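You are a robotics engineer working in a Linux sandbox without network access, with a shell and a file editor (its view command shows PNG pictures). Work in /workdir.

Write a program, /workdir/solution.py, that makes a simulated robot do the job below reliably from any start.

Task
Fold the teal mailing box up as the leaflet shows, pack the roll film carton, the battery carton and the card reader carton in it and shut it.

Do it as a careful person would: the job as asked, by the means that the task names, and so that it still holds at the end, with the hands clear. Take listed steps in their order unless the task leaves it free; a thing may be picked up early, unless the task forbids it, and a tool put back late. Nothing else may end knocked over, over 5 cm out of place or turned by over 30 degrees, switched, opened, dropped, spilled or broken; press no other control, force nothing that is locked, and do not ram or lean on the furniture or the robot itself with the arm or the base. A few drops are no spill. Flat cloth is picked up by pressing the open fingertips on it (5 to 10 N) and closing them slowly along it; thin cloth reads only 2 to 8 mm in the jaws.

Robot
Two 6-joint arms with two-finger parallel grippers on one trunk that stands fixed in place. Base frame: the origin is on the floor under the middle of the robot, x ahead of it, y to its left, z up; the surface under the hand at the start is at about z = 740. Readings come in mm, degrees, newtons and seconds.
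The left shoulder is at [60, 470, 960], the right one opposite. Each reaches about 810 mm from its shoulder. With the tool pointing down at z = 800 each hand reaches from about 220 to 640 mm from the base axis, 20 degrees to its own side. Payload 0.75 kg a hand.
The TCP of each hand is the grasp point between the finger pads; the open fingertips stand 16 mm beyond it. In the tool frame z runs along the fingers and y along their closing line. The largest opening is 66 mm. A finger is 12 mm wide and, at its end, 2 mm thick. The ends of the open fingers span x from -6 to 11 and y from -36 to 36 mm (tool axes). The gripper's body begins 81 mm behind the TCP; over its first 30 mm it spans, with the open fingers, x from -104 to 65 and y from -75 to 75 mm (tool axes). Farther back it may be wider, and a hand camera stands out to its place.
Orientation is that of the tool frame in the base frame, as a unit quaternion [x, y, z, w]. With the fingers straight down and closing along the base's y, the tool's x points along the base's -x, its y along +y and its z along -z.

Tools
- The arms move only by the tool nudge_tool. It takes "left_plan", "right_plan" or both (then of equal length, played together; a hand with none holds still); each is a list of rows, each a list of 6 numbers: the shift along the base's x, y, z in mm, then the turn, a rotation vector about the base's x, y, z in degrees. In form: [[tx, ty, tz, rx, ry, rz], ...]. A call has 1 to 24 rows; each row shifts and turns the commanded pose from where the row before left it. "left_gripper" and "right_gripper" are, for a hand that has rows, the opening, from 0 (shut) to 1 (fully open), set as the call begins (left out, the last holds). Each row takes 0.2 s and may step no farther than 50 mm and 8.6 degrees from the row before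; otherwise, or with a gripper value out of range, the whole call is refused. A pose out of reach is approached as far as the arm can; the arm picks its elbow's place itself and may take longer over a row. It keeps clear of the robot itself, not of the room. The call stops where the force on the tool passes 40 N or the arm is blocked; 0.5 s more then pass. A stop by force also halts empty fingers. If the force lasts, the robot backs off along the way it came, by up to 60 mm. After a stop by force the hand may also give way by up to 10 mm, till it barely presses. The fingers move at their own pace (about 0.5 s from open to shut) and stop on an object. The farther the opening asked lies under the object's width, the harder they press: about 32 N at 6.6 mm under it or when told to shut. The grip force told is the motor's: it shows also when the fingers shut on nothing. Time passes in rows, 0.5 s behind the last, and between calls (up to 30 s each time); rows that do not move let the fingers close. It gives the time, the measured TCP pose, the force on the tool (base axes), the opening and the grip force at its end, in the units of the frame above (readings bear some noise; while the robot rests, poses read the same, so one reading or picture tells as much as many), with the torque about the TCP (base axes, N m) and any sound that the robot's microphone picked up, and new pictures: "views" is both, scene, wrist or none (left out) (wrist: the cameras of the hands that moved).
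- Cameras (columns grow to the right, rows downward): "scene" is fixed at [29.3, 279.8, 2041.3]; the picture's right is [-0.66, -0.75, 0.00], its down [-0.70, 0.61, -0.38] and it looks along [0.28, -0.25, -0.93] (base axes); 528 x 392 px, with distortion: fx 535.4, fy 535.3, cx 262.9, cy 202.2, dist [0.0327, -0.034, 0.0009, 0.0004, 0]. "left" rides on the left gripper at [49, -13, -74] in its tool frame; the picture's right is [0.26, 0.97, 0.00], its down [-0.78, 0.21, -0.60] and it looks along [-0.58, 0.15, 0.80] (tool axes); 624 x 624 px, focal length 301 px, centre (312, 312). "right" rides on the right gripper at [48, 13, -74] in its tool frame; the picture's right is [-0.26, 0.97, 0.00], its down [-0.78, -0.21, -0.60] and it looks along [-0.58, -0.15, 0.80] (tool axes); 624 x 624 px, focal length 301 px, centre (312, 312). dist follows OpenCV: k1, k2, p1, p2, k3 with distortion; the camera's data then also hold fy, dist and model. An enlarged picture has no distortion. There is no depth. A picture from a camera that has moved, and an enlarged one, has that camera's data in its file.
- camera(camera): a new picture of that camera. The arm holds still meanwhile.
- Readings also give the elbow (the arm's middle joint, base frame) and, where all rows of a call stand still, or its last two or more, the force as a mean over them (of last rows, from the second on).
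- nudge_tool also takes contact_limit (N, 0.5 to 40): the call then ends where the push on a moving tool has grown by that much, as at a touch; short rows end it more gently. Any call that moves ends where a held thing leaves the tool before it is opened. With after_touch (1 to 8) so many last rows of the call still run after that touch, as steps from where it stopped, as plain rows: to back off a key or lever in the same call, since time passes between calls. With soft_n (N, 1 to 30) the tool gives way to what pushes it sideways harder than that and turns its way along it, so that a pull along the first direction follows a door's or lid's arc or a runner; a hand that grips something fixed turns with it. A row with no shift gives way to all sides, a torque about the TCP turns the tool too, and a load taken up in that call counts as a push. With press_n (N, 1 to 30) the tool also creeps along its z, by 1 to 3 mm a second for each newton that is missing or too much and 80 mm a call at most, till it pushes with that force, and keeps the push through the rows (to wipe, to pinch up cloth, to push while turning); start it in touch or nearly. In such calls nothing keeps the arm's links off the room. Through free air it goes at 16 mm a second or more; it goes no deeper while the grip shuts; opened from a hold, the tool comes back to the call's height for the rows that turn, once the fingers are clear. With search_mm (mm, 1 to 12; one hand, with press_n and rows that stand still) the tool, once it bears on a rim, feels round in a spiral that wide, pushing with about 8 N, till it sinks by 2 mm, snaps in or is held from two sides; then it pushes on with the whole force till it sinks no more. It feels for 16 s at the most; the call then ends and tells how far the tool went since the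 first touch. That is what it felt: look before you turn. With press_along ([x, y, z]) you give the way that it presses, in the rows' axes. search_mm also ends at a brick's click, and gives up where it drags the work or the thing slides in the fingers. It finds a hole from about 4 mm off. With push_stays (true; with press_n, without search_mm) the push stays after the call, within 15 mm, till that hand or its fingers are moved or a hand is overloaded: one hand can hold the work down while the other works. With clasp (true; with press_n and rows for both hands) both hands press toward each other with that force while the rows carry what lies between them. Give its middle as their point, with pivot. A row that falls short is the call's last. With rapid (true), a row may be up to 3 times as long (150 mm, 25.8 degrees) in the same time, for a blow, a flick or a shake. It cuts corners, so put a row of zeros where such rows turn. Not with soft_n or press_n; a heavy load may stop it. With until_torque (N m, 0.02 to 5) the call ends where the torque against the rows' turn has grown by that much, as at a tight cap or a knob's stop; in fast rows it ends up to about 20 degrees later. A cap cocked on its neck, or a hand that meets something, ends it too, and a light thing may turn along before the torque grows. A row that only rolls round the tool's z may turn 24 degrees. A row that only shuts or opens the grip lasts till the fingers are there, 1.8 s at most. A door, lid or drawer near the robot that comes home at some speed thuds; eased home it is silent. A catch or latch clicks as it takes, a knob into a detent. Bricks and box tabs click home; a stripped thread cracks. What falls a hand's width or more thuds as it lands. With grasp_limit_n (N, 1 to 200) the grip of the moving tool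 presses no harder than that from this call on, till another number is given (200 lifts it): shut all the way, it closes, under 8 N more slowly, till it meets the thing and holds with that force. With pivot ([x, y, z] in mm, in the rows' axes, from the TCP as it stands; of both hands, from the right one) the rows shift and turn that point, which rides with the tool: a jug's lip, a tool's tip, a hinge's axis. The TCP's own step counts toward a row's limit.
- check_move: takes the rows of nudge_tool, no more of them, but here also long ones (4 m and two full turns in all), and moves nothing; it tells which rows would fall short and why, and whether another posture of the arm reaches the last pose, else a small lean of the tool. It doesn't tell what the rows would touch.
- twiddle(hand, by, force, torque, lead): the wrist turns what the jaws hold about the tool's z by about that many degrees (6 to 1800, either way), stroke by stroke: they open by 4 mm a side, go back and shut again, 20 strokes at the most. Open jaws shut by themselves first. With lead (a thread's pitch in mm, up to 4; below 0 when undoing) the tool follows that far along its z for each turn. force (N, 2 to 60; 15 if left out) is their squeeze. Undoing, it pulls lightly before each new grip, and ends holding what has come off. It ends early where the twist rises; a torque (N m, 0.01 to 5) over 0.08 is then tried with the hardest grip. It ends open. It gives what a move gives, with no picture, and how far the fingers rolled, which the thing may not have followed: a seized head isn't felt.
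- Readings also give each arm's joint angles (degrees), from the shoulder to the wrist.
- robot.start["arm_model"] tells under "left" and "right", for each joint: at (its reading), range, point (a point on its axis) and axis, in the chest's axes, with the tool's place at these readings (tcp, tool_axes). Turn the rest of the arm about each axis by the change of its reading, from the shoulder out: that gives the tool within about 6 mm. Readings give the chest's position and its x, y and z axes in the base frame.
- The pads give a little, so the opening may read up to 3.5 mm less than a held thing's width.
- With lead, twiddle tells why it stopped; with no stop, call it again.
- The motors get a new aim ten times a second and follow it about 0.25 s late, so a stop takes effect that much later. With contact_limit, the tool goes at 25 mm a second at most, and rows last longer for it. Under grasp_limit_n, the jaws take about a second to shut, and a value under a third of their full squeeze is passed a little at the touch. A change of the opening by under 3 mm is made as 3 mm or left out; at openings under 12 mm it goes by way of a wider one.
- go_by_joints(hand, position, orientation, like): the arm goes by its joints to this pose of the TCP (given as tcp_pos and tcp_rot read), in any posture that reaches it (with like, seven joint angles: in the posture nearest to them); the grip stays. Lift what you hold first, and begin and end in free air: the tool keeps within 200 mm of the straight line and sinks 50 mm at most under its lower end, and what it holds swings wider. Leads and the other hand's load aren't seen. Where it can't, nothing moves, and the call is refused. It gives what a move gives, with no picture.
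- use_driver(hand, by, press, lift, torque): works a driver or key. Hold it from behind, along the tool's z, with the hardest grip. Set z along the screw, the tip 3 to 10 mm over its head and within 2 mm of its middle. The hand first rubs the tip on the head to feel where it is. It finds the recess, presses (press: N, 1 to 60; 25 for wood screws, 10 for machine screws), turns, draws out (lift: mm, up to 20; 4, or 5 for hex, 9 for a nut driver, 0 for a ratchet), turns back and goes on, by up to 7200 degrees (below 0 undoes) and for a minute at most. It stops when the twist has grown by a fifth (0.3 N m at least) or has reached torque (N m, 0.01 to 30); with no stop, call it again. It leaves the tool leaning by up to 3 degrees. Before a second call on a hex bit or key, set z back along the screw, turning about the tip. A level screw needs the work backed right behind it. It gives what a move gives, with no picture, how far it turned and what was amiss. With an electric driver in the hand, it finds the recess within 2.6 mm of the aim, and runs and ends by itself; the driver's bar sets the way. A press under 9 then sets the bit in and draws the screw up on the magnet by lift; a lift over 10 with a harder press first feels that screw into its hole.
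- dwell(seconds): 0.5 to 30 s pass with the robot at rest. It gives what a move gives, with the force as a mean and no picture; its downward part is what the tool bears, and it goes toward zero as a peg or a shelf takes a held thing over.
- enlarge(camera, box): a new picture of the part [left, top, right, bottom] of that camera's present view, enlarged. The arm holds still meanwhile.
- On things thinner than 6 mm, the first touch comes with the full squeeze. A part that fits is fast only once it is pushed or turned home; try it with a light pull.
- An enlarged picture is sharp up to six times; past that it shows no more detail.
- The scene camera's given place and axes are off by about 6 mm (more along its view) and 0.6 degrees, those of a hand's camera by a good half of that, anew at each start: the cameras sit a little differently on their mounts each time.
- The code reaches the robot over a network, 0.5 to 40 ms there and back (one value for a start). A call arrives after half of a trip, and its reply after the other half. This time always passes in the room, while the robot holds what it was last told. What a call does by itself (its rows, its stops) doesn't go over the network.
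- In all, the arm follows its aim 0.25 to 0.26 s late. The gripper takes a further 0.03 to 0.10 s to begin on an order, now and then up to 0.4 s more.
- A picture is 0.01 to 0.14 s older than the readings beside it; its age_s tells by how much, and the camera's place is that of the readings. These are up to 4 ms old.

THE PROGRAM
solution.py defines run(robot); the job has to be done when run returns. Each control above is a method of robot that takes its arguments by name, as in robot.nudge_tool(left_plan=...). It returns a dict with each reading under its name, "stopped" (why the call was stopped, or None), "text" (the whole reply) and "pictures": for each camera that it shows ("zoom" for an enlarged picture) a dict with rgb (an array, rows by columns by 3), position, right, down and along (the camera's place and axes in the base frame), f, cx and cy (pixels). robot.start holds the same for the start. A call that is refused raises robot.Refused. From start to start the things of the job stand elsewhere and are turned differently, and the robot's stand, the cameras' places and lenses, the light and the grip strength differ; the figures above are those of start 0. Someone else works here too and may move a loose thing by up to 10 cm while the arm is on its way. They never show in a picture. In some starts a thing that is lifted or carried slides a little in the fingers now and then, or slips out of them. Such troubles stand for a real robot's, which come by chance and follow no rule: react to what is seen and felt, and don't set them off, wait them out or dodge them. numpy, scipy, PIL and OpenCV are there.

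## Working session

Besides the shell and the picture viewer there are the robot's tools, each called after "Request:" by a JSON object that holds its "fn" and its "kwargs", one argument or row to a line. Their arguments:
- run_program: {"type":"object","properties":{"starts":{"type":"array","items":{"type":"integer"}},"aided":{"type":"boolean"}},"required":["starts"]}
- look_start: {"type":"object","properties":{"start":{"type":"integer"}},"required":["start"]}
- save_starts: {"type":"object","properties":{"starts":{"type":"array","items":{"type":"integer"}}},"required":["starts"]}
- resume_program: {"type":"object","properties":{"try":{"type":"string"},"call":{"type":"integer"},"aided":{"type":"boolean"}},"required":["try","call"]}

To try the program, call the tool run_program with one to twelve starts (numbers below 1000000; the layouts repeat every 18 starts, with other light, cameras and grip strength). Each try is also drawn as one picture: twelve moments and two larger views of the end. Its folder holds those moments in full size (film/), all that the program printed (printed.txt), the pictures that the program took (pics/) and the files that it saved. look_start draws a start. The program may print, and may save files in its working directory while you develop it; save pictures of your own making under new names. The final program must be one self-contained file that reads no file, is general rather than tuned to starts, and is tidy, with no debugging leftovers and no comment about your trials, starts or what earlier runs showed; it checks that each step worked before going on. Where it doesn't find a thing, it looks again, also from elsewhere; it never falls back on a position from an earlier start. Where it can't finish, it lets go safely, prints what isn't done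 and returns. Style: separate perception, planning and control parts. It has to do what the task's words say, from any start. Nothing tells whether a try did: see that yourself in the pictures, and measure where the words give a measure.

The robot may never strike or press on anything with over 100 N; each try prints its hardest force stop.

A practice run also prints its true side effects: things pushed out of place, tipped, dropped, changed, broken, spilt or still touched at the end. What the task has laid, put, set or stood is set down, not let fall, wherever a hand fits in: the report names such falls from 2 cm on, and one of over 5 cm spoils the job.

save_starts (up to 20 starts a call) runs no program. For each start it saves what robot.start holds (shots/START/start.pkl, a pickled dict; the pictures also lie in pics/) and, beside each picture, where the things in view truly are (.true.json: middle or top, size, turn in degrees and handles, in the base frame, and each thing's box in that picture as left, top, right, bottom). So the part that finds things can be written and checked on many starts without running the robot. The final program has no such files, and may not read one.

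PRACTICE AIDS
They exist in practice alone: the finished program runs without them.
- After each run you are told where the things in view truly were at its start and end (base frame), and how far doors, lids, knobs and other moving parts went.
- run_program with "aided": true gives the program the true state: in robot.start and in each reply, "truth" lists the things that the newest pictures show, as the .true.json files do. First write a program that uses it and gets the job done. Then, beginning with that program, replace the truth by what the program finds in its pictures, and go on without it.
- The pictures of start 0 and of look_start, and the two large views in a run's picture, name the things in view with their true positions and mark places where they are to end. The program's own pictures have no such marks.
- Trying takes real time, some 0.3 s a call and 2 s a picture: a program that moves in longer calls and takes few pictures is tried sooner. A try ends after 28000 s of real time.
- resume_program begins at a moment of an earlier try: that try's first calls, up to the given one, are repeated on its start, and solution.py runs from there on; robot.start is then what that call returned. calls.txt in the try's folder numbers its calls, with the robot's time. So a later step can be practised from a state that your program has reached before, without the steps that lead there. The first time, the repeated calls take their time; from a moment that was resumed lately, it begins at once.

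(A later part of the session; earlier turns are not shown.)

```bash
cd /workdir && cat dev/a_geo.py dev/b_kin.py dev/c_model.py
```

```text
import re
from collections import Counter
from contextlib import suppress
from functools import lru_cache
from itertools import groupby, islice, product, takewhile

import cv2
import numpy as np
from scipy.optimize import least_squares
from scipy.spatial import cKDTree
from scipy.spatial.transform import Rotation

HANDS = ("left", "right")
EX, EY, EZ = np.eye(3)


def vec(*values):
    return np.array(values, float)


def unit(v):
    return np.asarray(v, float) / np.linalg.norm(v)


def turn(rotvec):
    """Rotation matrix of a rotation vector in degrees."""
    x, y, z = np.radians(rotvec)
    angle = np.sqrt(x * x + y * y + z * z)
    if angle < 1e-12:
        return np.eye(3)
    k = np.array([[0, -z, y], [z, 0, -x], [-y, x, 0]]) / angle
    return np.eye(3) + np.sin(angle) * k + (1 - np.cos(angle)) * k @ k


def rotvec(matrix):
    return np.degrees(Rotation.from_matrix(matrix[:3, :3]).as_rotvec())


def pose(position=(0, 0, 0), rotation=None):
    m = np.eye(4)
    m[:3, 3] = position
    if rotation is not None:
        m[:3, :3] = rotation
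    return m


def inverse(m):
    return pose(-m[:3, :3].T @ m[:3, 3], m[:3, :3].T)


def apply(m, points):
    return np.asarray(points, float) @ m[:3, :3].T + m[:3, 3]


def turn_about(point, rotation_vector):
    r = turn(rotation_vector)
    return pose(point - r @ point, r)


def flat_pose(x, y, yaw, z=0.0):
    return pose((x, y, z), turn((0, 0, yaw)))


def yaw_of(m):
    return np.degrees(np.arctan2(m[1, 0], m[0, 0]))


def wrap(angle, period=360.0):
    return (angle + period / 2) % period - period / 2


def blend(a, b, s):
    """The pose at the fraction s of the way from a to b."""
    return pose(a[:3, 3] + s * (b[:3, 3] - a[:3, 3]),
                turn(s * rotvec(b[:3, :3] @ a[:3, :3].T)) @ a[:3, :3])


def sind(a):
    return np.sin(np.radians(a))


def cosd(a):
    return np.cos(np.radians(a))


class Kinematics:
    """Six joints with a spherical wrist; angles in degrees."""

    UPPER = vec(59.5, 0, 300)
    FOREARM = 300.0
    HAND = 199.75
    LOW = vec(-175, -104, 2, -175, -105, -175)
    HIGH = vec(175, 70, 178, 175, 126, 175)

    def __init__(self, hand):
        self.sign = -1.0 if hand == "left" else 1.0
        self.shoulder = vec(60, -470 * self.sign, 960)

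    def chain(self, q):
        """Tool pose, and a point and the direction of each joint's axis."""
        local = (self.sign * EZ, EY, EY, self.sign * EZ, EY, self.sign * EZ)
        links = (0 * EZ, self.UPPER, self.FOREARM * EZ, 0 * EZ, 0 * EZ, self.HAND * EZ)
        p, r, points, axes = self.shoulder, np.eye(3), [], []
        for angle, axis, link in zip(q, local, links):
            points.append(p)
            axes.append(r @ axis)
            r = r @ turn(axis * angle)
            p = p + r @ link
        return pose(p, r), np.array(points), np.array(axes)

    def forward(self, q):
        return self.chain(q)[0]

    def jacobian(self, q):
        """Tool shift (mm) and turn (rad) per radian of each joint."""
        tool, points, axes = self.chain(q)
        return np.vstack([np.cross(axes, tool[:3, 3] - points).T, axes.T])

    def solve(self, tool, near):
        """Joint angles for a tool pose, nearest to `near`; None if out of reach."""
        w = tool[:3, 3] - self.HAND * tool[:3, 2] - self.shoulder
        upper, reach = np.linalg.norm(self.UPPER), np.linalg.norm(w)
        c = (reach ** 2 - upper ** 2 - self.FOREARM ** 2) / (2 * upper * self.FOREARM)
        if abs(c) > 0.995:
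            return None
        bend, heading = np.arccos(c), np.arctan2(w[1], w[0])
        lean = np.arctan2(np.hypot(w[0], w[1]), w[2]) - np.arctan2(
            self.FOREARM * np.sin(bend), upper + self.FOREARM * c)
        crook = np.arctan2(self.UPPER[0], self.UPPER[2])
        arm = np.degrees([self.sign * heading, lean - crook, bend + crook])
        m = (turn(EZ * np.degrees(heading)) @ turn(EY * (arm[1] + arm[2]))).T @ tool[:3, :3]
        found = []
        for flip in (1, -1):
            wrist = np.degrees([self.sign * np.arctan2(flip * m[1, 2], flip * m[0, 2]),
                                flip * np.arccos(np.clip(m[2, 2], -1, 1)),
                                self.sign * np.arctan2(flip * m[2, 1], -flip * m[2, 0])])
            found.append(np.r_[arm, near[3:] + wrap(wrist - near[3:])])
        return min(found, key=lambda q: np.abs(q - near).sum())

    def weight_torques(self, q):
        """The torques (N m) that the arm's own weight puts on its joints."""
        tool, points, axes = self.chain(q)
        masses = (((points[1] + points[2]) / 2, 0.8, 2), ((points[2] + points[3]) / 2, 0.55, 3),
                  (apply(tool, (-12, 0, -110)), 0.75, 6))
        torques = np.zeros(6)
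        for centre, mass, joints in masses:
            moments = np.cross(centre - points[:joints], (0, 0, -9.81e-3 * mass))
            torques[:joints] += (moments * axes[:joints]).sum(1)
        return torques

    def margin(self, q):
        """Degrees left to the nearest joint limit."""
        return -1.0 if q is None else min((q - self.LOW).min(), (self.HIGH - q).min())


TABLE_Z = 740.0
CARD = 3.0
PLATE_X, PLATE_Z = 178.0, 845.0  # the front edge of the plate that carries the arms


def mirrored(half):
    return half + [(-x, y) for x, y in reversed(half)]


def make_panels():
    """name: (parent, point on the crease, crease axis, outline), all in the flat blank's frame."""
    panels = {
        "base": (None, None, None, mirrored([(86.5, -71.5), (86.5, 71.5)])),
        "front": ("base", (0, -71.5), (-1, 0), mirrored([(88.3, -125.6), (88.3, -78), (86.5, -71.5)])),
        "top": ("front", (0, -124.6), (-1, 0), mirrored([(84.5, -131.2), (84.5, -124.6)])),
        "inner": ("top", (0, -131.2), (-1, 0), mirrored(
            [(30.3, -183.3), (32.3, -186.2), (63.5, -186.2), (65.5, -183.3), (81.3, -183.3), (84.3, -131.2)])),
        "back": ("base", (0, 71.5), (1, 0), mirrored([(86.6, 71.5), (86.6, 125.6)])),
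        "lid": ("back", (0, 124.9), (1, 0), mirrored([(82.8, 124.9), (82.8, 258.2)])),
        "flap": ("lid", (0, 257.8), (1, 0), mirrored([(77.3, 257.8), (65.5, 302.3)])),
    }
    ear = [(90, 68.3), (138.1, 68.3), (138.1, 108.5), (128.2, 128.4), (90, 128.4)]
    wing = [(82.2, 131.5), (91.4, 133.5), (100.3, 139.1), (109.3, 149.1), (118.2, 163), (127.2, 181),
            (127.2, 233.7), (82.2, 251.2)]
    side = [(86.5, -69.1), (139.8, -69.1), (139.8, 69.1), (86.5, 69.1)]
    for tag, s in (("L", -1), ("R", 1)):
        panels["side" + tag] = ("base", (s * 86.5, 0), (0, -s), [(s * x, y) for x, y in side][::s])
        panels["wing" + tag] = ("lid", (s * 82.2, 0), (0, -s), [(s * x, y) for x, y in wing][::s])
        for end, e in (("F", -1), ("B", 1)):
            panels["ear" + end + tag] = ("side" + tag, (0, e * 68.3), (e, 0),
                                         [(s * x, e * y) for x, y in ear][::s * e])
    return {name: (parent, parent and vec(*point, CARD / 2), parent and vec(*axis, 0), np.array(outline, float))
            for name, (parent, point, axis, outline) in panels.items()}


PANELS = make_panels()
CREASES = [name for name in PANELS if name != "base"]
SLOTS = [np.array([(s * 29.4, -67.8), (s * 29.4, -63.2), (s * 66.2, -63.2), (s * 66.2, -67.8)][::s])
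         for s in (-1, 1)]


def panel_poses(angles):
    """Where each panel's points of the flat blank have gone, in the box's frame."""
    poses = {}
    for name, (parent, point, axis, _) in PANELS.items():
        poses[name] = poses[parent] @ turn_about(point, axis * angles.get(name, 0.0)) if parent else np.eye(4)
    return poses


LOCKED = dict(front=90.0, top=86.0, inner=94.0, sideL=89.0, sideR=89.0, earFL=90.0, earFR=90.0)
SHUT = dict(back=89.0, lid=90.0, flap=90.0, wingL=90.0, wingR=90.0)


def is_locked(angles):
    """Whether the inner wall is rolled home over the front ears."""
    return angles.get("front", 0) > 80 and angles["top"] + angles["inner"] > 165


def is_tucked(angles):
    """Whether the lid is so far down that its flap is in the box."""
    return angles.get("back", 0) > 70 and angles["back"] + angles["lid"] > 160


def is_shut(angles):
    return angles.get("back", 0) > 80 and angles["back"] + angles["lid"] > 174


def covered(angles):
    """The panels that lie between others."""
    return ("earFL", "earFR") * int(is_locked(angles)) + ("wingL", "wingR", "flap", "earBL", "earBR") * int(is_shut(angles))


def inside(outline, points):
    x, y = points[..., 0, None], points[..., 1, None]
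    a, b = outline, np.roll(outline, -1, 0)
    crosses = (a[:, 1] > y) != (b[:, 1] > y)
    at = a[:, 0] + (y - a[:, 1]) * (b[:, 0] - a[:, 0]) / (b[:, 1] - a[:, 1] + 1e-9)
    return (crosses & (x < at)).sum(-1) % 2 == 1


def make_edges(spacing=4.0):
    """Points on the edges of each panel, the outward normals there, and whether the edge is cut or a crease."""
    edges = {}
    for name, (_, _, _, outline) in PANELS.items():
        points, normals = [], []
        for loop in [outline] + (SLOTS if name == "base" else []):
            for a, b in zip(loop, np.roll(loop, -1, 0)):
                length = np.linalg.norm(b - a)
                count = int((length - 2) / spacing + 0.5)
                for s in (np.arange(count) + 0.5) / max(count, 1):
                    points.append(a + (b - a) * s)
                    normals.append(vec(b[1] - a[1], a[0] - b[0]) / length)
        points, normals = np.array(points), np.array(normals)
        cut = np.ones(len(points), bool)
        for other in PANELS:
            if other != name:
                cut &= ~inside(PANELS[other][3], points + 0.6 * normals)
        edges[name] = (points, normals, cut)
    return edges


EDGES = make_edges()
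```

```bash
cd /workdir && cat dev/d_see.py dev/e_find.py dev/f_carton.py
```

```text
class Picture:
    """One picture, free of distortion, with the colour measures that the search for edges needs."""

    def __init__(self, data):
        rgb = np.ascontiguousarray(data["rgb"])
        self.f, self.cx, self.cy = data["f"], data["cx"] - 0.5, data["cy"] - 0.5
        if data.get("dist") is not None:
            matrix = np.array([[self.f, 0, self.cx], [0, self.f, self.cy], [0, 0, 1]])
            rgb = cv2.undistort(rgb, matrix, np.array(data["dist"], float))
        axes = np.stack([data["right"], data["down"], data["along"]], 1)
        self.told_pose = pose(data["position"], Rotation.from_matrix(axes).as_matrix())
        self.rgb = rgb
        self.height, self.width = rgb.shape[:2]
        smooth = cv2.GaussianBlur(rgb.astype(np.float32), (0, 0), 0.7)
        r, g, b = cv2.split(smooth)
        self.grey = (r + g + b) / 3
        self.chroma = (g + b) / 2 - r
        self.tealness = self.chroma / (self.grey + 12)
        self.teal = self.tealness > 0.25
        self.card = cv2.morphologyEx(self.teal.astype(np.uint8), cv2.MORPH_CLOSE, disc(4))
        self.card_grey = np.percentile(self.grey[self.teal], 70) if self.teal.any() else 100.0
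        dark = (self.tealness < 0.2) & (self.grey < 0.95 * self.card_grey)
        bulk = cv2.morphologyEx(dark.astype(np.uint8), cv2.MORPH_OPEN, disc(6))
        self.hidden = cv2.dilate(bulk, disc(3)) > 0

    def project(self, camera, points):
        p = apply(inverse(camera), points)
        depth = np.maximum(p[..., 2], 1e-3)
        return np.stack([self.cx + self.f * p[..., 0] / depth, self.cy + self.f * p[..., 1] / depth], -1)

    def onto_level(self, camera, pixels, z):
        """Where the rays through these pixels meet the level z."""
        pixels = np.asarray(pixels, float)
        rays = np.stack([(pixels[..., 0] - self.cx) / self.f, (pixels[..., 1] - self.cy) / self.f,
                         np.ones(pixels.shape[:-1])], -1) @ camera[:3, :3].T
        return camera[:3, 3] + rays * ((z - camera[2, 3]) / rays[..., 2:])

    def holds(self, pixels, border=3):
        return ((pixels[..., 0] > border) & (pixels[..., 0] < self.width - 1 - border)
                & (pixels[..., 1] > border) & (pixels[..., 1] < self.height - 1 - border))

    @staticmethod
    def sample(image, pixels):
        grid = np.atleast_2d(pixels[..., 0]).astype(np.float32), np.atleast_2d(pixels[..., 1]).astype(np.float32)
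        values = cv2.remap(image.astype(np.float32), *grid, cv2.INTER_LINEAR, borderMode=cv2.BORDER_REPLICATE)
        return values.reshape(pixels.shape[:-1])


def disc(radius):
    return cv2.getStructuringElement(cv2.MORPH_ELLIPSE, (2 * radius + 1, 2 * radius + 1))


def first_card(poses, eye, points):
    """For the rays from the eye through the points: the fraction of the way at which each meets card first."""
    nearest = np.full(len(points), np.inf)
    for name, m in poses.items():
        back = inverse(m)
        e, p = apply(back, eye), apply(back, points)
        face = CARD if e[2] > CARD / 2 else 0.0
        s = (face - e[2]) / (p[:, 2] - e[2] + 1e-9)
        at = e[:2] + s[:, None] * (p[:, :2] - e[:2])
        outline = PANELS[name][3]
        near = np.flatnonzero((s > 0) & (at > outline.min(0)).all(1) & (at < outline.max(0)).all(1))
        hit = inside(outline, at[near])
        for slot in SLOTS if name == "base" else []:
            hit &= ~inside(slot, at[near])
        nearest[near[hit]] = np.minimum(nearest[near[hit]], s[near[hit]])
    return nearest


def visible_edges(picture, camera, box, angles):
    """The points of the card's edges in view: panel, point on the flat blank, pixel, outward normal in the picture,
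    whether the card's colour ends there, and whether that is the outline of all the card. A crease counts as
    an edge only on that outline."""
    poses = {name: box @ m for name, m in panel_poses(angles).items()}
    eye, parts = camera[:3, 3], []
    for name, (points, normals, cut) in EDGES.items():
        m = poses[name]
        e = apply(inverse(m), eye)
        p = np.c_[points, np.full(len(points), CARD if e[2] > CARD / 2 else 0.0)]
        n = np.c_[normals, np.zeros(len(points))]
        distance = np.linalg.norm(e - p, axis=1)
        rim = ((e - p) * n).sum(1) / distance * CARD * picture.f / distance
        keep = (abs(e[2] - CARD / 2) / distance > 0.13) & (name not in covered(angles))
        parts.append([a[keep] for a in (np.full(len(p), name), p, apply(m, p), n @ m[:3, :3].T,
                                        np.cross(n, EZ) @ m[:3, :3].T, rim, cut)])
    names, local, world, outward, along, rim, cut = map(np.concatenate, zip(*parts))
    pixels = picture.project(camera, world)
    tangent = picture.project(camera, world + 0.1 * along) - pixels
    normal = np.c_[tangent[:, 1], -tangent[:, 0]] / (np.linalg.norm(tangent, axis=1)[:, None] + 1e-9)
    normal *= np.sign(((picture.project(camera, world + 0.1 * outward) - pixels) * normal).sum(1))[:, None]
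    depth = np.maximum(apply(inverse(camera), world)[:, 2], 1.0)
    sideways = (normal @ camera[:3, :2].T) * (depth / picture.f)[:, None]
    alone, outline = (np.isinf(first_card(poses, eye, world + gap * sideways)) for gap in (2.5, 8))
    outline &= alone
    keep = picture.holds(pixels) & (depth > 20) & (cut | outline) & (first_card(poses, eye, world) > 1 - 1.5 / depth)
    if eye[2] > PLATE_Z:
        keep &= world[:, 0] + (eye[0] - world[:, 0]) * (PLATE_Z - world[:, 2]) / (eye[2] - world[:, 2]) > PLATE_X + 10
    return [a[keep] for a in (names, local, pixels, normal, alone | (rim > 1.5), outline)]


def astray(picture, camera, box, angles):
    """The share of the card's outline along which the picture shows no card inside or more card outside."""
    _, _, pixels, normal, _, outline = visible_edges(picture, camera, box, angles)
    if outline.sum() < 20:
        return 1.0
    pixels, normal = pixels[outline], normal[outline]
    inner, outer = (np.max([picture.sample(picture.card, pixels + gap * normal) for gap in gaps], 0) > 0.5
                    for gaps in ((-4, -8), (8,)))
    shown = picture.sample(picture.hidden, pixels - 8 * normal) == 0
    wrong = shown & ~inner | outer
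    return wrong.sum() / max((shown | wrong).sum(), 40) + (gaping(picture, camera, box) if is_shut(angles) else 0)


def gaping(picture, camera, box):
    """The share of the box's top at which the picture shows something bright in place of a shut lid."""
    top = np.array(list(product(range(-72, 73, 4), range(-52, 57, 4), [58.0])))
    pixels = picture.project(camera, apply(box, top))
    return np.mean(picture.sample(np.maximum(picture.card, picture.hidden), pixels) < 0.5)


def edge_candidates(picture, pixels, normal, ends, outline, reach, count=3):
    """Offsets along the normals (px) at which the card's face seems to end; NaN where there is none."""
    steps = np.arange(-reach - 3, reach + 4)
    line = pixels[:, None] + steps[None, :, None] * normal[:, None]
    side = np.c_[normal[:, 1], -normal[:, 0]][:, None]
    chroma, grey, tealness = (sum(picture.sample(image, line + k * side) for k in (-1.5, 0, 1.5)) / 3
                              for image in (picture.chroma, picture.grey, picture.tealness))
    blocked = (picture.sample(picture.hidden, line) > 0) | ~picture.holds(line, 1)
    fall = (chroma[:, 1:-3] - chroma[:, 3:-1]) / (np.maximum(chroma[:, :-4], 0) + 10)
    step = np.abs(grey[:, 1:-3] - grey[:, 3:-1]) / (grey[:, 2:-2] + 10)
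    valid = (tealness[:, :-4] > 0.25) & ~blocked[:, 2:-2] & ~blocked[:, 4:]
    valid &= ~outline[:, None] | (picture.sample(picture.card, line[:, 2:-2] + 6 * normal[:, None]) < 0.5)
    sharp = np.where(ends[:, None], chroma[:, 1:-3] - chroma[:, 3:-1], np.abs(grey[:, 1:-3] - grey[:, 3:-1]))
    score = np.where(ends[:, None], fall / 0.16, np.where(tealness[:, 4:] > 0.25, step / 0.07, 0))
    left, middle, right = sharp[:, :-2], sharp[:, 1:-1], sharp[:, 2:]
    peak = (middle >= left) & (middle > right) & valid[:, 1:-1] & (score[:, 1:-1] > 1)
    offset = steps[3:-3] + np.clip(0.5 * (left - right) / np.minimum(left - 2 * middle + right, -1e-6), -0.5, 0.5)
    order = np.argsort(np.where(peak, np.abs(offset), np.inf), 1)[:, :count]
    return np.take_along_axis(np.where(peak, offset, np.nan), order, 1)


def ancestors(name):
    return [] if name == "base" else [name] + ancestors(PANELS[name][0])


class Fit:
    """Fits the card's model to a picture. The unknowns are a shift and turn of the camera (in its own axes),
    a shift and turn of the box (in its own axes), and the angles of the creases."""

    def __init__(self, picture, camera, box, angles, spread):
        self.picture, self.start = picture, (camera, box, dict(angles))
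        self.prior = np.linalg.inv(spread + 1e-8 * np.eye(len(spread)))
        self.x = np.zeros(12 + len(CREASES))
        self.information = np.zeros_like(self.prior)

    def state(self):
        camera, box, angles = self.start
        x = self.x
        return (camera @ pose(x[:3], turn(x[3:6])), box @ pose(x[6:9], turn(x[9:12])),
                {name: angles.get(name, 0.0) + x[12 + i] for i, name in enumerate(CREASES)})

    def linearise(self, names, local, normal):
        camera, box, angles = self.state()
        poses = {name: box @ m for name, m in panel_poses(angles).items()}
        world = np.zeros_like(local)
        for name in set(names):
            world[names == name] = apply(poses[name], local[names == name])
        p = apply(inverse(camera), world)
        pull = np.c_[normal, -(normal * p[:, :2]).sum(1) / p[:, 2]] * (self.picture.f / p[:, 2:])
        pull_world = pull @ camera[:3, :3].T
        jacobian = np.zeros((len(p), len(self.x)))
        jacobian[:, :3] = -pull
        jacobian[:, 3:6] = -np.radians(np.cross(p, pull))
        jacobian[:, 6:9] = pull_world @ box[:3, :3]
        jacobian[:, 9:12] = np.radians(np.cross(world - box[:3, 3], pull_world) @ box[:3, :3])
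        for name in set(names):
            rows = names == name
            for crease in ancestors(name):
                _, point, axis, _ = PANELS[crease]
                arm = world[rows] - apply(poses[crease], point)
                jacobian[rows, 12 + CREASES.index(crease)] = np.radians(
                    np.cross(arm, pull_world[rows]) @ (poses[crease][:3, :3] @ axis))
        return self.picture.project(camera, world), jacobian

    def run(self, reaches=(16, 8, 4)):
        for reach in reaches:
            names, local, origin, normal, ends, outline = visible_edges(self.picture, *self.state())
            self.names, self.matched, self.shown = names, np.zeros(len(names), bool), np.zeros(len(names), bool)
            if len(names) < 10:
                return self
            found = edge_candidates(self.picture, origin, normal, ends, outline, reach)
            for scale in reach * vec(0.6, 0.45, 0.3, 0.25):
                pixels, jacobian = self.linearise(names, local, normal)
                misses = np.nan_to_num(found - ((pixels - origin) * normal).sum(1)[:, None], nan=1e3)
                miss = misses[np.arange(len(misses)), np.abs(misses).argmin(1)]
                weight = np.where(ends, 1.0, 0.5) / (1 + (miss / scale) ** 2) ** 2 / (1.0 + scale) ** 2
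                self.information = jacobian.T @ (weight[:, None] * jacobian)
                self.x += np.linalg.solve(self.information + self.prior,
                                          jacobian.T @ (weight * miss) - self.prior @ self.x)
            self.pixels, self.miss, self.ends = pixels, miss, ends
            self.shown = self.picture.sample(self.picture.hidden, pixels) == 0
            self.matched = (np.abs(miss) < 1.5) & self.shown
        return self

    def spread(self):
        return np.linalg.inv(self.information + self.prior)

    def share(self, *panels):
        """The share of the edges in plain view that were found where the model has them."""
        rows = self.shown & (np.isin(self.names, panels) if panels else True)
        return (self.matched & rows).sum() / max(rows.sum(), 8)

    def score(self, *panels):
        """How many more points of the edges in plain view were found than missed."""
        rows = self.shown & (np.isin(self.names, panels) if panels else True)
        return 2 * (self.matched & rows).sum() - rows.sum()


def silhouette(picture, camera, box, angles, origin, scale, size):
    """The card as the camera sees it, drawn on a map of the table."""
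    mask = np.zeros((size, size), np.uint8)
    eye = camera[:3, 3]
    for name, m in panel_poses(angles).items():
        outline = PANELS[name][3]
        p = apply(box @ m, np.c_[outline, np.full(len(outline), CARD / 2)])
        p = eye + (p - eye) * (box[2, 3] - eye[2]) / (p[:, 2:] - eye[2])
        cv2.fillPoly(mask, [np.round((p[:, 1::-1] - origin[::-1]) / scale * 16).astype(np.int32)], 1, shift=4)
    return mask


def table_map(picture, camera, image, z, low, high, scale):
    """An image resampled onto the level z; rows run along x and columns along y. Also tells what is in view."""
    x, y = np.meshgrid(np.arange(low[0], high[0], scale), np.arange(low[1], high[1], scale), indexing="ij")
    points = np.stack([x, y, np.full(x.shape, z)], -1)
    pixels = picture.project(camera, points).astype(np.float32)
    values = cv2.remap(image.astype(np.float32), pixels[..., 0], pixels[..., 1], cv2.INTER_LINEAR)
    return values, picture.holds(pixels, 0)


def search_box(picture, camera, shapes, z, yaws, scale=4.0, half=340.0):
    """Of several sets of angles, the one with which the card's silhouette covers the teal in the picture best,
    and the card's pose on the table for it."""
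    low, high = vec(170, -200) - half, vec(620, 400) + half
    evidence = np.where(picture.teal, 1.0, np.where(picture.hidden, 0.0, -1.0))
    evidence, in_view = table_map(picture, camera, evidence, z, low, high, scale)
    evidence *= in_view
    middle, best = vec(380, 100), (-np.inf,)
    for angles, yaw in product(shapes, yaws):
        shape = silhouette(picture, camera, flat_pose(*middle, yaw, z), angles, middle - half, scale,
                           int(2 * half / scale))
        template = 2.0 * shape - cv2.dilate(shape, disc(2))
        _, score, _, (column, row) = cv2.minMaxLoc(
            cv2.matchTemplate(evidence, template.astype(np.float32), cv2.TM_CCORR))
        if score > best[0]:
            best = score, angles, flat_pose(*(low + half + scale * vec(row, column)), yaw, z)
    return best[1:]


def spread_of(camera=(0, 0), box=(0, 0), lift=(0, 0), **angles):
    """Covariance for a Fit from the deviations of the camera (mm, degrees), of the box along the table,
    of the box off the table, and of the creases."""
    sigma = np.r_[[camera[0]] * 3, [camera[1]] * 3, box[0], box[0], lift[0], lift[1], lift[1], box[1],
                  [angles.get(name, 0.0) for name in CREASES]]
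    return np.diag(sigma ** 2)


COVER_GUESSES = [dict(back=back, lid=lid) for back in (0, 14, 28, 42, 56, 70, 86) for lid in (0, 16, 32, 48, 64, 80)]
GUESSES = [
    [dict(front=front, top=top, inner=inner) for front, top, inner in
     ((0, 0, 0), (0, 1, 24), (1, 3, 46), (20, 2, 0), (25, 3, 47), (40, 3, 50), (52, 3, 48), (55, 22, 64), (90, 86, 94))],
    *([{name: angle} for angle in (0, 25, 50, 72, 95)] for name in CREASES if name.startswith("side")),
    *([{name: angle} for angle in (0, 22, 45, 68, 92, 115)] for name in CREASES if name.startswith(("ear", "wing", "flap"))),
]


def best_fit(picture, camera, sureness, box, angles, creased, doubtful):
    """Fits the box near a pose and angles. Panels that are doubtful or don't show where they were expected are
    tried at all their likely angles. Only the `creased` ones may be bent; `sureness` is that of the camera."""
    def fitted(box, angles, slack, loose, reaches):
        spread = spread_of(sureness, slack, (0.3, 0.2),
                           **{name: 15.0 if name in loose and name != "top" else 3.0 for name in creased})
        return Fit(picture, camera, box, angles, spread).run(reaches)

    fit = fitted(fitted(box, angles, (10, 4), (), (32, 16, 8)).state()[1], angles, (3, 1.5), doubtful, (16, 8, 4))
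    for guesses in GUESSES:
        names = set(guesses[0])
        _, box, angles = fit.state()
        if names & set(doubtful) - set(covered(angles)) or names & set(creased) and fit.score(*names) < -12:
            least = fit.score() + 6
            for guess in guesses:
                rival = fitted(box, {**angles, **guess}, (2, 1), names, (16, 8, 4))
                drift = max(abs(rival.state()[2][name] - guess[name]) for name in names)
                if drift < 15 and rival.score() > least and rival.score(*names) > 8:
                    fit, least = rival, rival.score()
    return fit


def nominal_mount(hand):
    s = -1 if hand == "left" else 1
    axes = np.array([[-0.2562 * s, 0.9666, 0], [-0.776, -0.206 * s, -0.596], [-0.5763, -0.1526 * s, 0.8028]])
    return pose((48.8, 12.85 * s, -73.05), Rotation.from_matrix(axes.T).as_matrix())


class ArmModel:
    """How an arm and its camera truly stand for given joint readings."""

    PRIOR = np.r_[0.7, 0.5, 0.5, 3, 3, 3, [3] * 3, [0.3] * 3, 3, 3, 1.5]

    def __init__(self, hand, errors=np.zeros(15)):
        self.errors = errors
        self.offset = errors[:6]
        self.mount = nominal_mount(hand) @ pose(errors[6:9], turn(errors[9:12]))
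        self.kin = Kinematics(hand)
        self.kin.shoulder = self.kin.shoulder + errors[12:]

    def camera(self, readings):
        return self.kin.forward(readings + self.offset) @ self.mount


def calibrate(sightings, box):
    """Fits both arms' errors and the blank's pose to sightings (hand, joint readings, camera pose in the
    blank's frame, its covariance). Returns the arms' models and the blank's pose."""
    noise = np.diag(vec(0.3, 0.3, 0.3, 0.07, 0.07, 0.07) ** 2)
    weights = [np.linalg.cholesky(np.linalg.inv(0.1 * s[3] + noise)).T for s in sightings]
    prior = np.r_[ArmModel.PRIOR, ArmModel.PRIOR, 15, 15, 2, 3]

    def unpack(x):
        models = {hand: ArmModel(hand, x[15 * i:15 * i + 15]) for i, hand in enumerate(HANDS)}
        return models, box @ pose(x[30:33], turn(EZ * x[33]))

    def misfits(x):
        models, blank = unpack(x)
        gaps = [inverse(blank @ seen) @ models[hand].camera(readings) for hand, readings, seen, _ in sightings]
        return np.array([w @ np.r_[gap[:3, 3], rotvec(gap)] for w, gap in zip(weights, gaps)])

    x = least_squares(lambda x: np.r_[misfits(x).ravel(), x / prior], np.zeros(len(prior)), x_scale=prior,
                      loss="soft_l1", f_scale=2.0, ftol=1e-4).x
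    return unpack(x)


CARTONS = {"roll film": (75.0, 28.0, 28.0), "battery": (60.0, 42.0, 22.0), "card reader": (68.0, 38.0, 20.0)}
BOARD = 8.0
CLEAR = 0.42


class Carton:
    """A carton as seen: the pose of the middle of its bottom, its size as it lies, and how clearly it showed."""

    def __init__(self, name, place, size, clearness):
        self.name, self.place, self.size, self.clearness = name, place, vec(*size), clearness

    def seen_from(self, frame):
        return Carton(self.name, frame @ self.place, self.size, self.clearness)

    def corners(self):
        return apply(self.place, [self.size * corner for corner in product((-0.5, 0.5), (-0.5, 0.5), (0, 1))])


def carton_colour(picture, name, pixels_per_mm):
    """How much each pixel has of the carton's colour (purple, orange or white), its print left out."""
    r, g, b = cv2.split(np.log(picture.rgb.astype(np.float32) + 15))
    if name == "roll film":
        colour = np.clip(b - g, -0.1, 0.5)
    elif name == "battery":
        colour = np.clip(np.minimum(r - b, 3 * (r - g)), 0.1, 1.1) * 0.8
    else:
        colour = 1.5 * (np.minimum(g, b) - 0.5 * np.abs(r - b))
    return cv2.morphologyEx(cv2.GaussianBlur(colour, (0, 0), 0.6), cv2.MORPH_CLOSE, disc(round(2 * pixels_per_mm + 0.4)))


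def soft_fall(inner, outer):
    fall = np.clip(inner - outer, -0.3, 0.8)
    return np.sign(fall) * np.sqrt(np.abs(fall))


def weakest_counts(sides):
    return (np.min(sides, 0) + np.mean(sides, 0)) / 2


def scan_for_carton(picture, camera, colour, name, size, level, low, high, shunned, cell=3.0):
    """For each yaw, the place (x, y, yaw) between two corners of the table at which the colour falls off best
    across all four sides of the carton's outline. The white carton's sides lie in shade, so its outline is that
    of its top; the others' runs along the bottom of the sides in view."""
    half = np.linalg.norm(high - low) / 2 + size[0]
    grid = np.stack(np.meshgrid(*[np.arange(-half, half, cell)] * 2, [0.0], indexing="ij"), -1)[:, :, 0]
    found = []
    for yaw in range(0, 180, 9):
        frame = flat_pose(*(low + high) / 2, yaw, level)
        points, eye = apply(frame, grid), apply(inverse(frame), camera[:3, 3])
        bottom, top = (picture.sample(colour, picture.project(camera, points + z * EZ)) for z in (0, size[2]))
        sides = []
        for k, sign in product((0, 1), (-1, 1)):
            in_view = (sign * (eye[k] - grid[..., k]) > size[k] / 2) & (name != "card reader")
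            shifts = [-sign * round((size[k] / 2 + gap) / cell) for gap in (-4.5, 4.5)]
            upper, lower = (cv2.blur(soft_fall(*(np.roll(image, n, k) for n in shifts)),
                                     (round(0.8 * size[1 - k] / cell) | 1, 1)[::1 - 2 * k]) for image in (top, bottom))
            sides.append(np.where(in_view, np.maximum(upper, lower), upper))
        wanted = ((points[..., :2] > low) & (points[..., :2] < high)).all(-1) & picture.holds(picture.project(camera, points))
        for point in shunned:
            wanted &= np.linalg.norm(points[..., :2] - point, axis=-1) > 25
        scores = np.where(wanted, weakest_counts(sides), -1)
        found.append((scores.max(), np.r_[points.reshape(-1, 3)[scores.argmax(), :2], yaw]))
    return [place for _, place in sorted(found, key=lambda entry: -entry[0])]


def outline_contrast(picture, camera, colour, name, size, level, places, gap):
    """The measure of scan_for_carton at any places (x, y, yaw), taken this far (mm) to both sides of the outline.
    A side in view counts with its upper edge if it lies in shade."""
    c, s = cosd(places[:, 2]), sind(places[:, 2])
    axes = np.stack([np.c_[c, s], np.c_[-s, c]])

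    def fall_at(flat, height):
        pixels = picture.project(camera, np.concatenate([flat, np.full(flat.shape[:-1] + (1,), height)], -1))
        values = picture.sample(colour, pixels.reshape(len(places), -1, 2)).reshape(len(places), -1, 2)
        return (soft_fall(values[..., 0], values[..., 1]) * picture.holds(pixels).all(-1)).mean(1)

    sides = []
    for k, sign in product((0, 1), (-1, 1)):
        outward, along = sign * axes[k], axes[1 - k]
        middle = places[:, :2] + outward * size[k] / 2
        in_view = (((camera[:2, 3] - middle) * outward).sum(1) > 0) & (name != "card reader")
        flat = (middle[:, None, None] + along[:, None, None] * (np.linspace(-0.42, 0.42, 9) * size[1 - k])[:, None, None]
                + outward[:, None, None] * vec(-gap, gap)[:, None])
        sides.append(np.maximum(fall_at(flat, level + size[2]), np.where(in_view, fall_at(flat, level), -1)))
    return weakest_counts(sides)


def fit_carton(picture, camera, colour, name, size, level, place):
    """The carton that fits best near a place (x, y, yaw)."""
    pixel = np.linalg.norm(np.r_[place[:2], level] - camera[:3, 3]) / picture.f
    for gap, step, turn_by in ((3.0, 2.0, 3.0), (1.5, 1.0, 1.5), (0.7, 0.4, 0.6)):
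        places = place + np.array(list(product(range(-2, 3), repeat=3))) * (step, step, turn_by)
        scores = outline_contrast(picture, camera, colour, name, size, level, places, max(gap, 1.2 * pixel))
        place = np.average(places, 0, np.exp((scores - scores.max()) / 0.008))
    return Carton(name, flat_pose(*place, level), size, scores.max())


def find_carton(picture, camera, name, low, high, level, turned_over=False, shunned=()):
    """The carton that shows most clearly between two corners of the table, lying on this level."""
    length, width, height = CARTONS[name]
    colour = carton_colour(picture, name, picture.f / np.linalg.norm(np.r_[(low + high) / 2, level] - camera[:3, 3]))
    sizes = {(length, width, height), (length, height, width) if turned_over else (length, width, height)}
    return max((fit_carton(picture, camera, colour, name, size, level, place) for size in sizes
                for place in scan_for_carton(picture, camera, colour, name, size, level, low, high, shunned)[:4]),
               key=lambda carton: carton.clearness)
```

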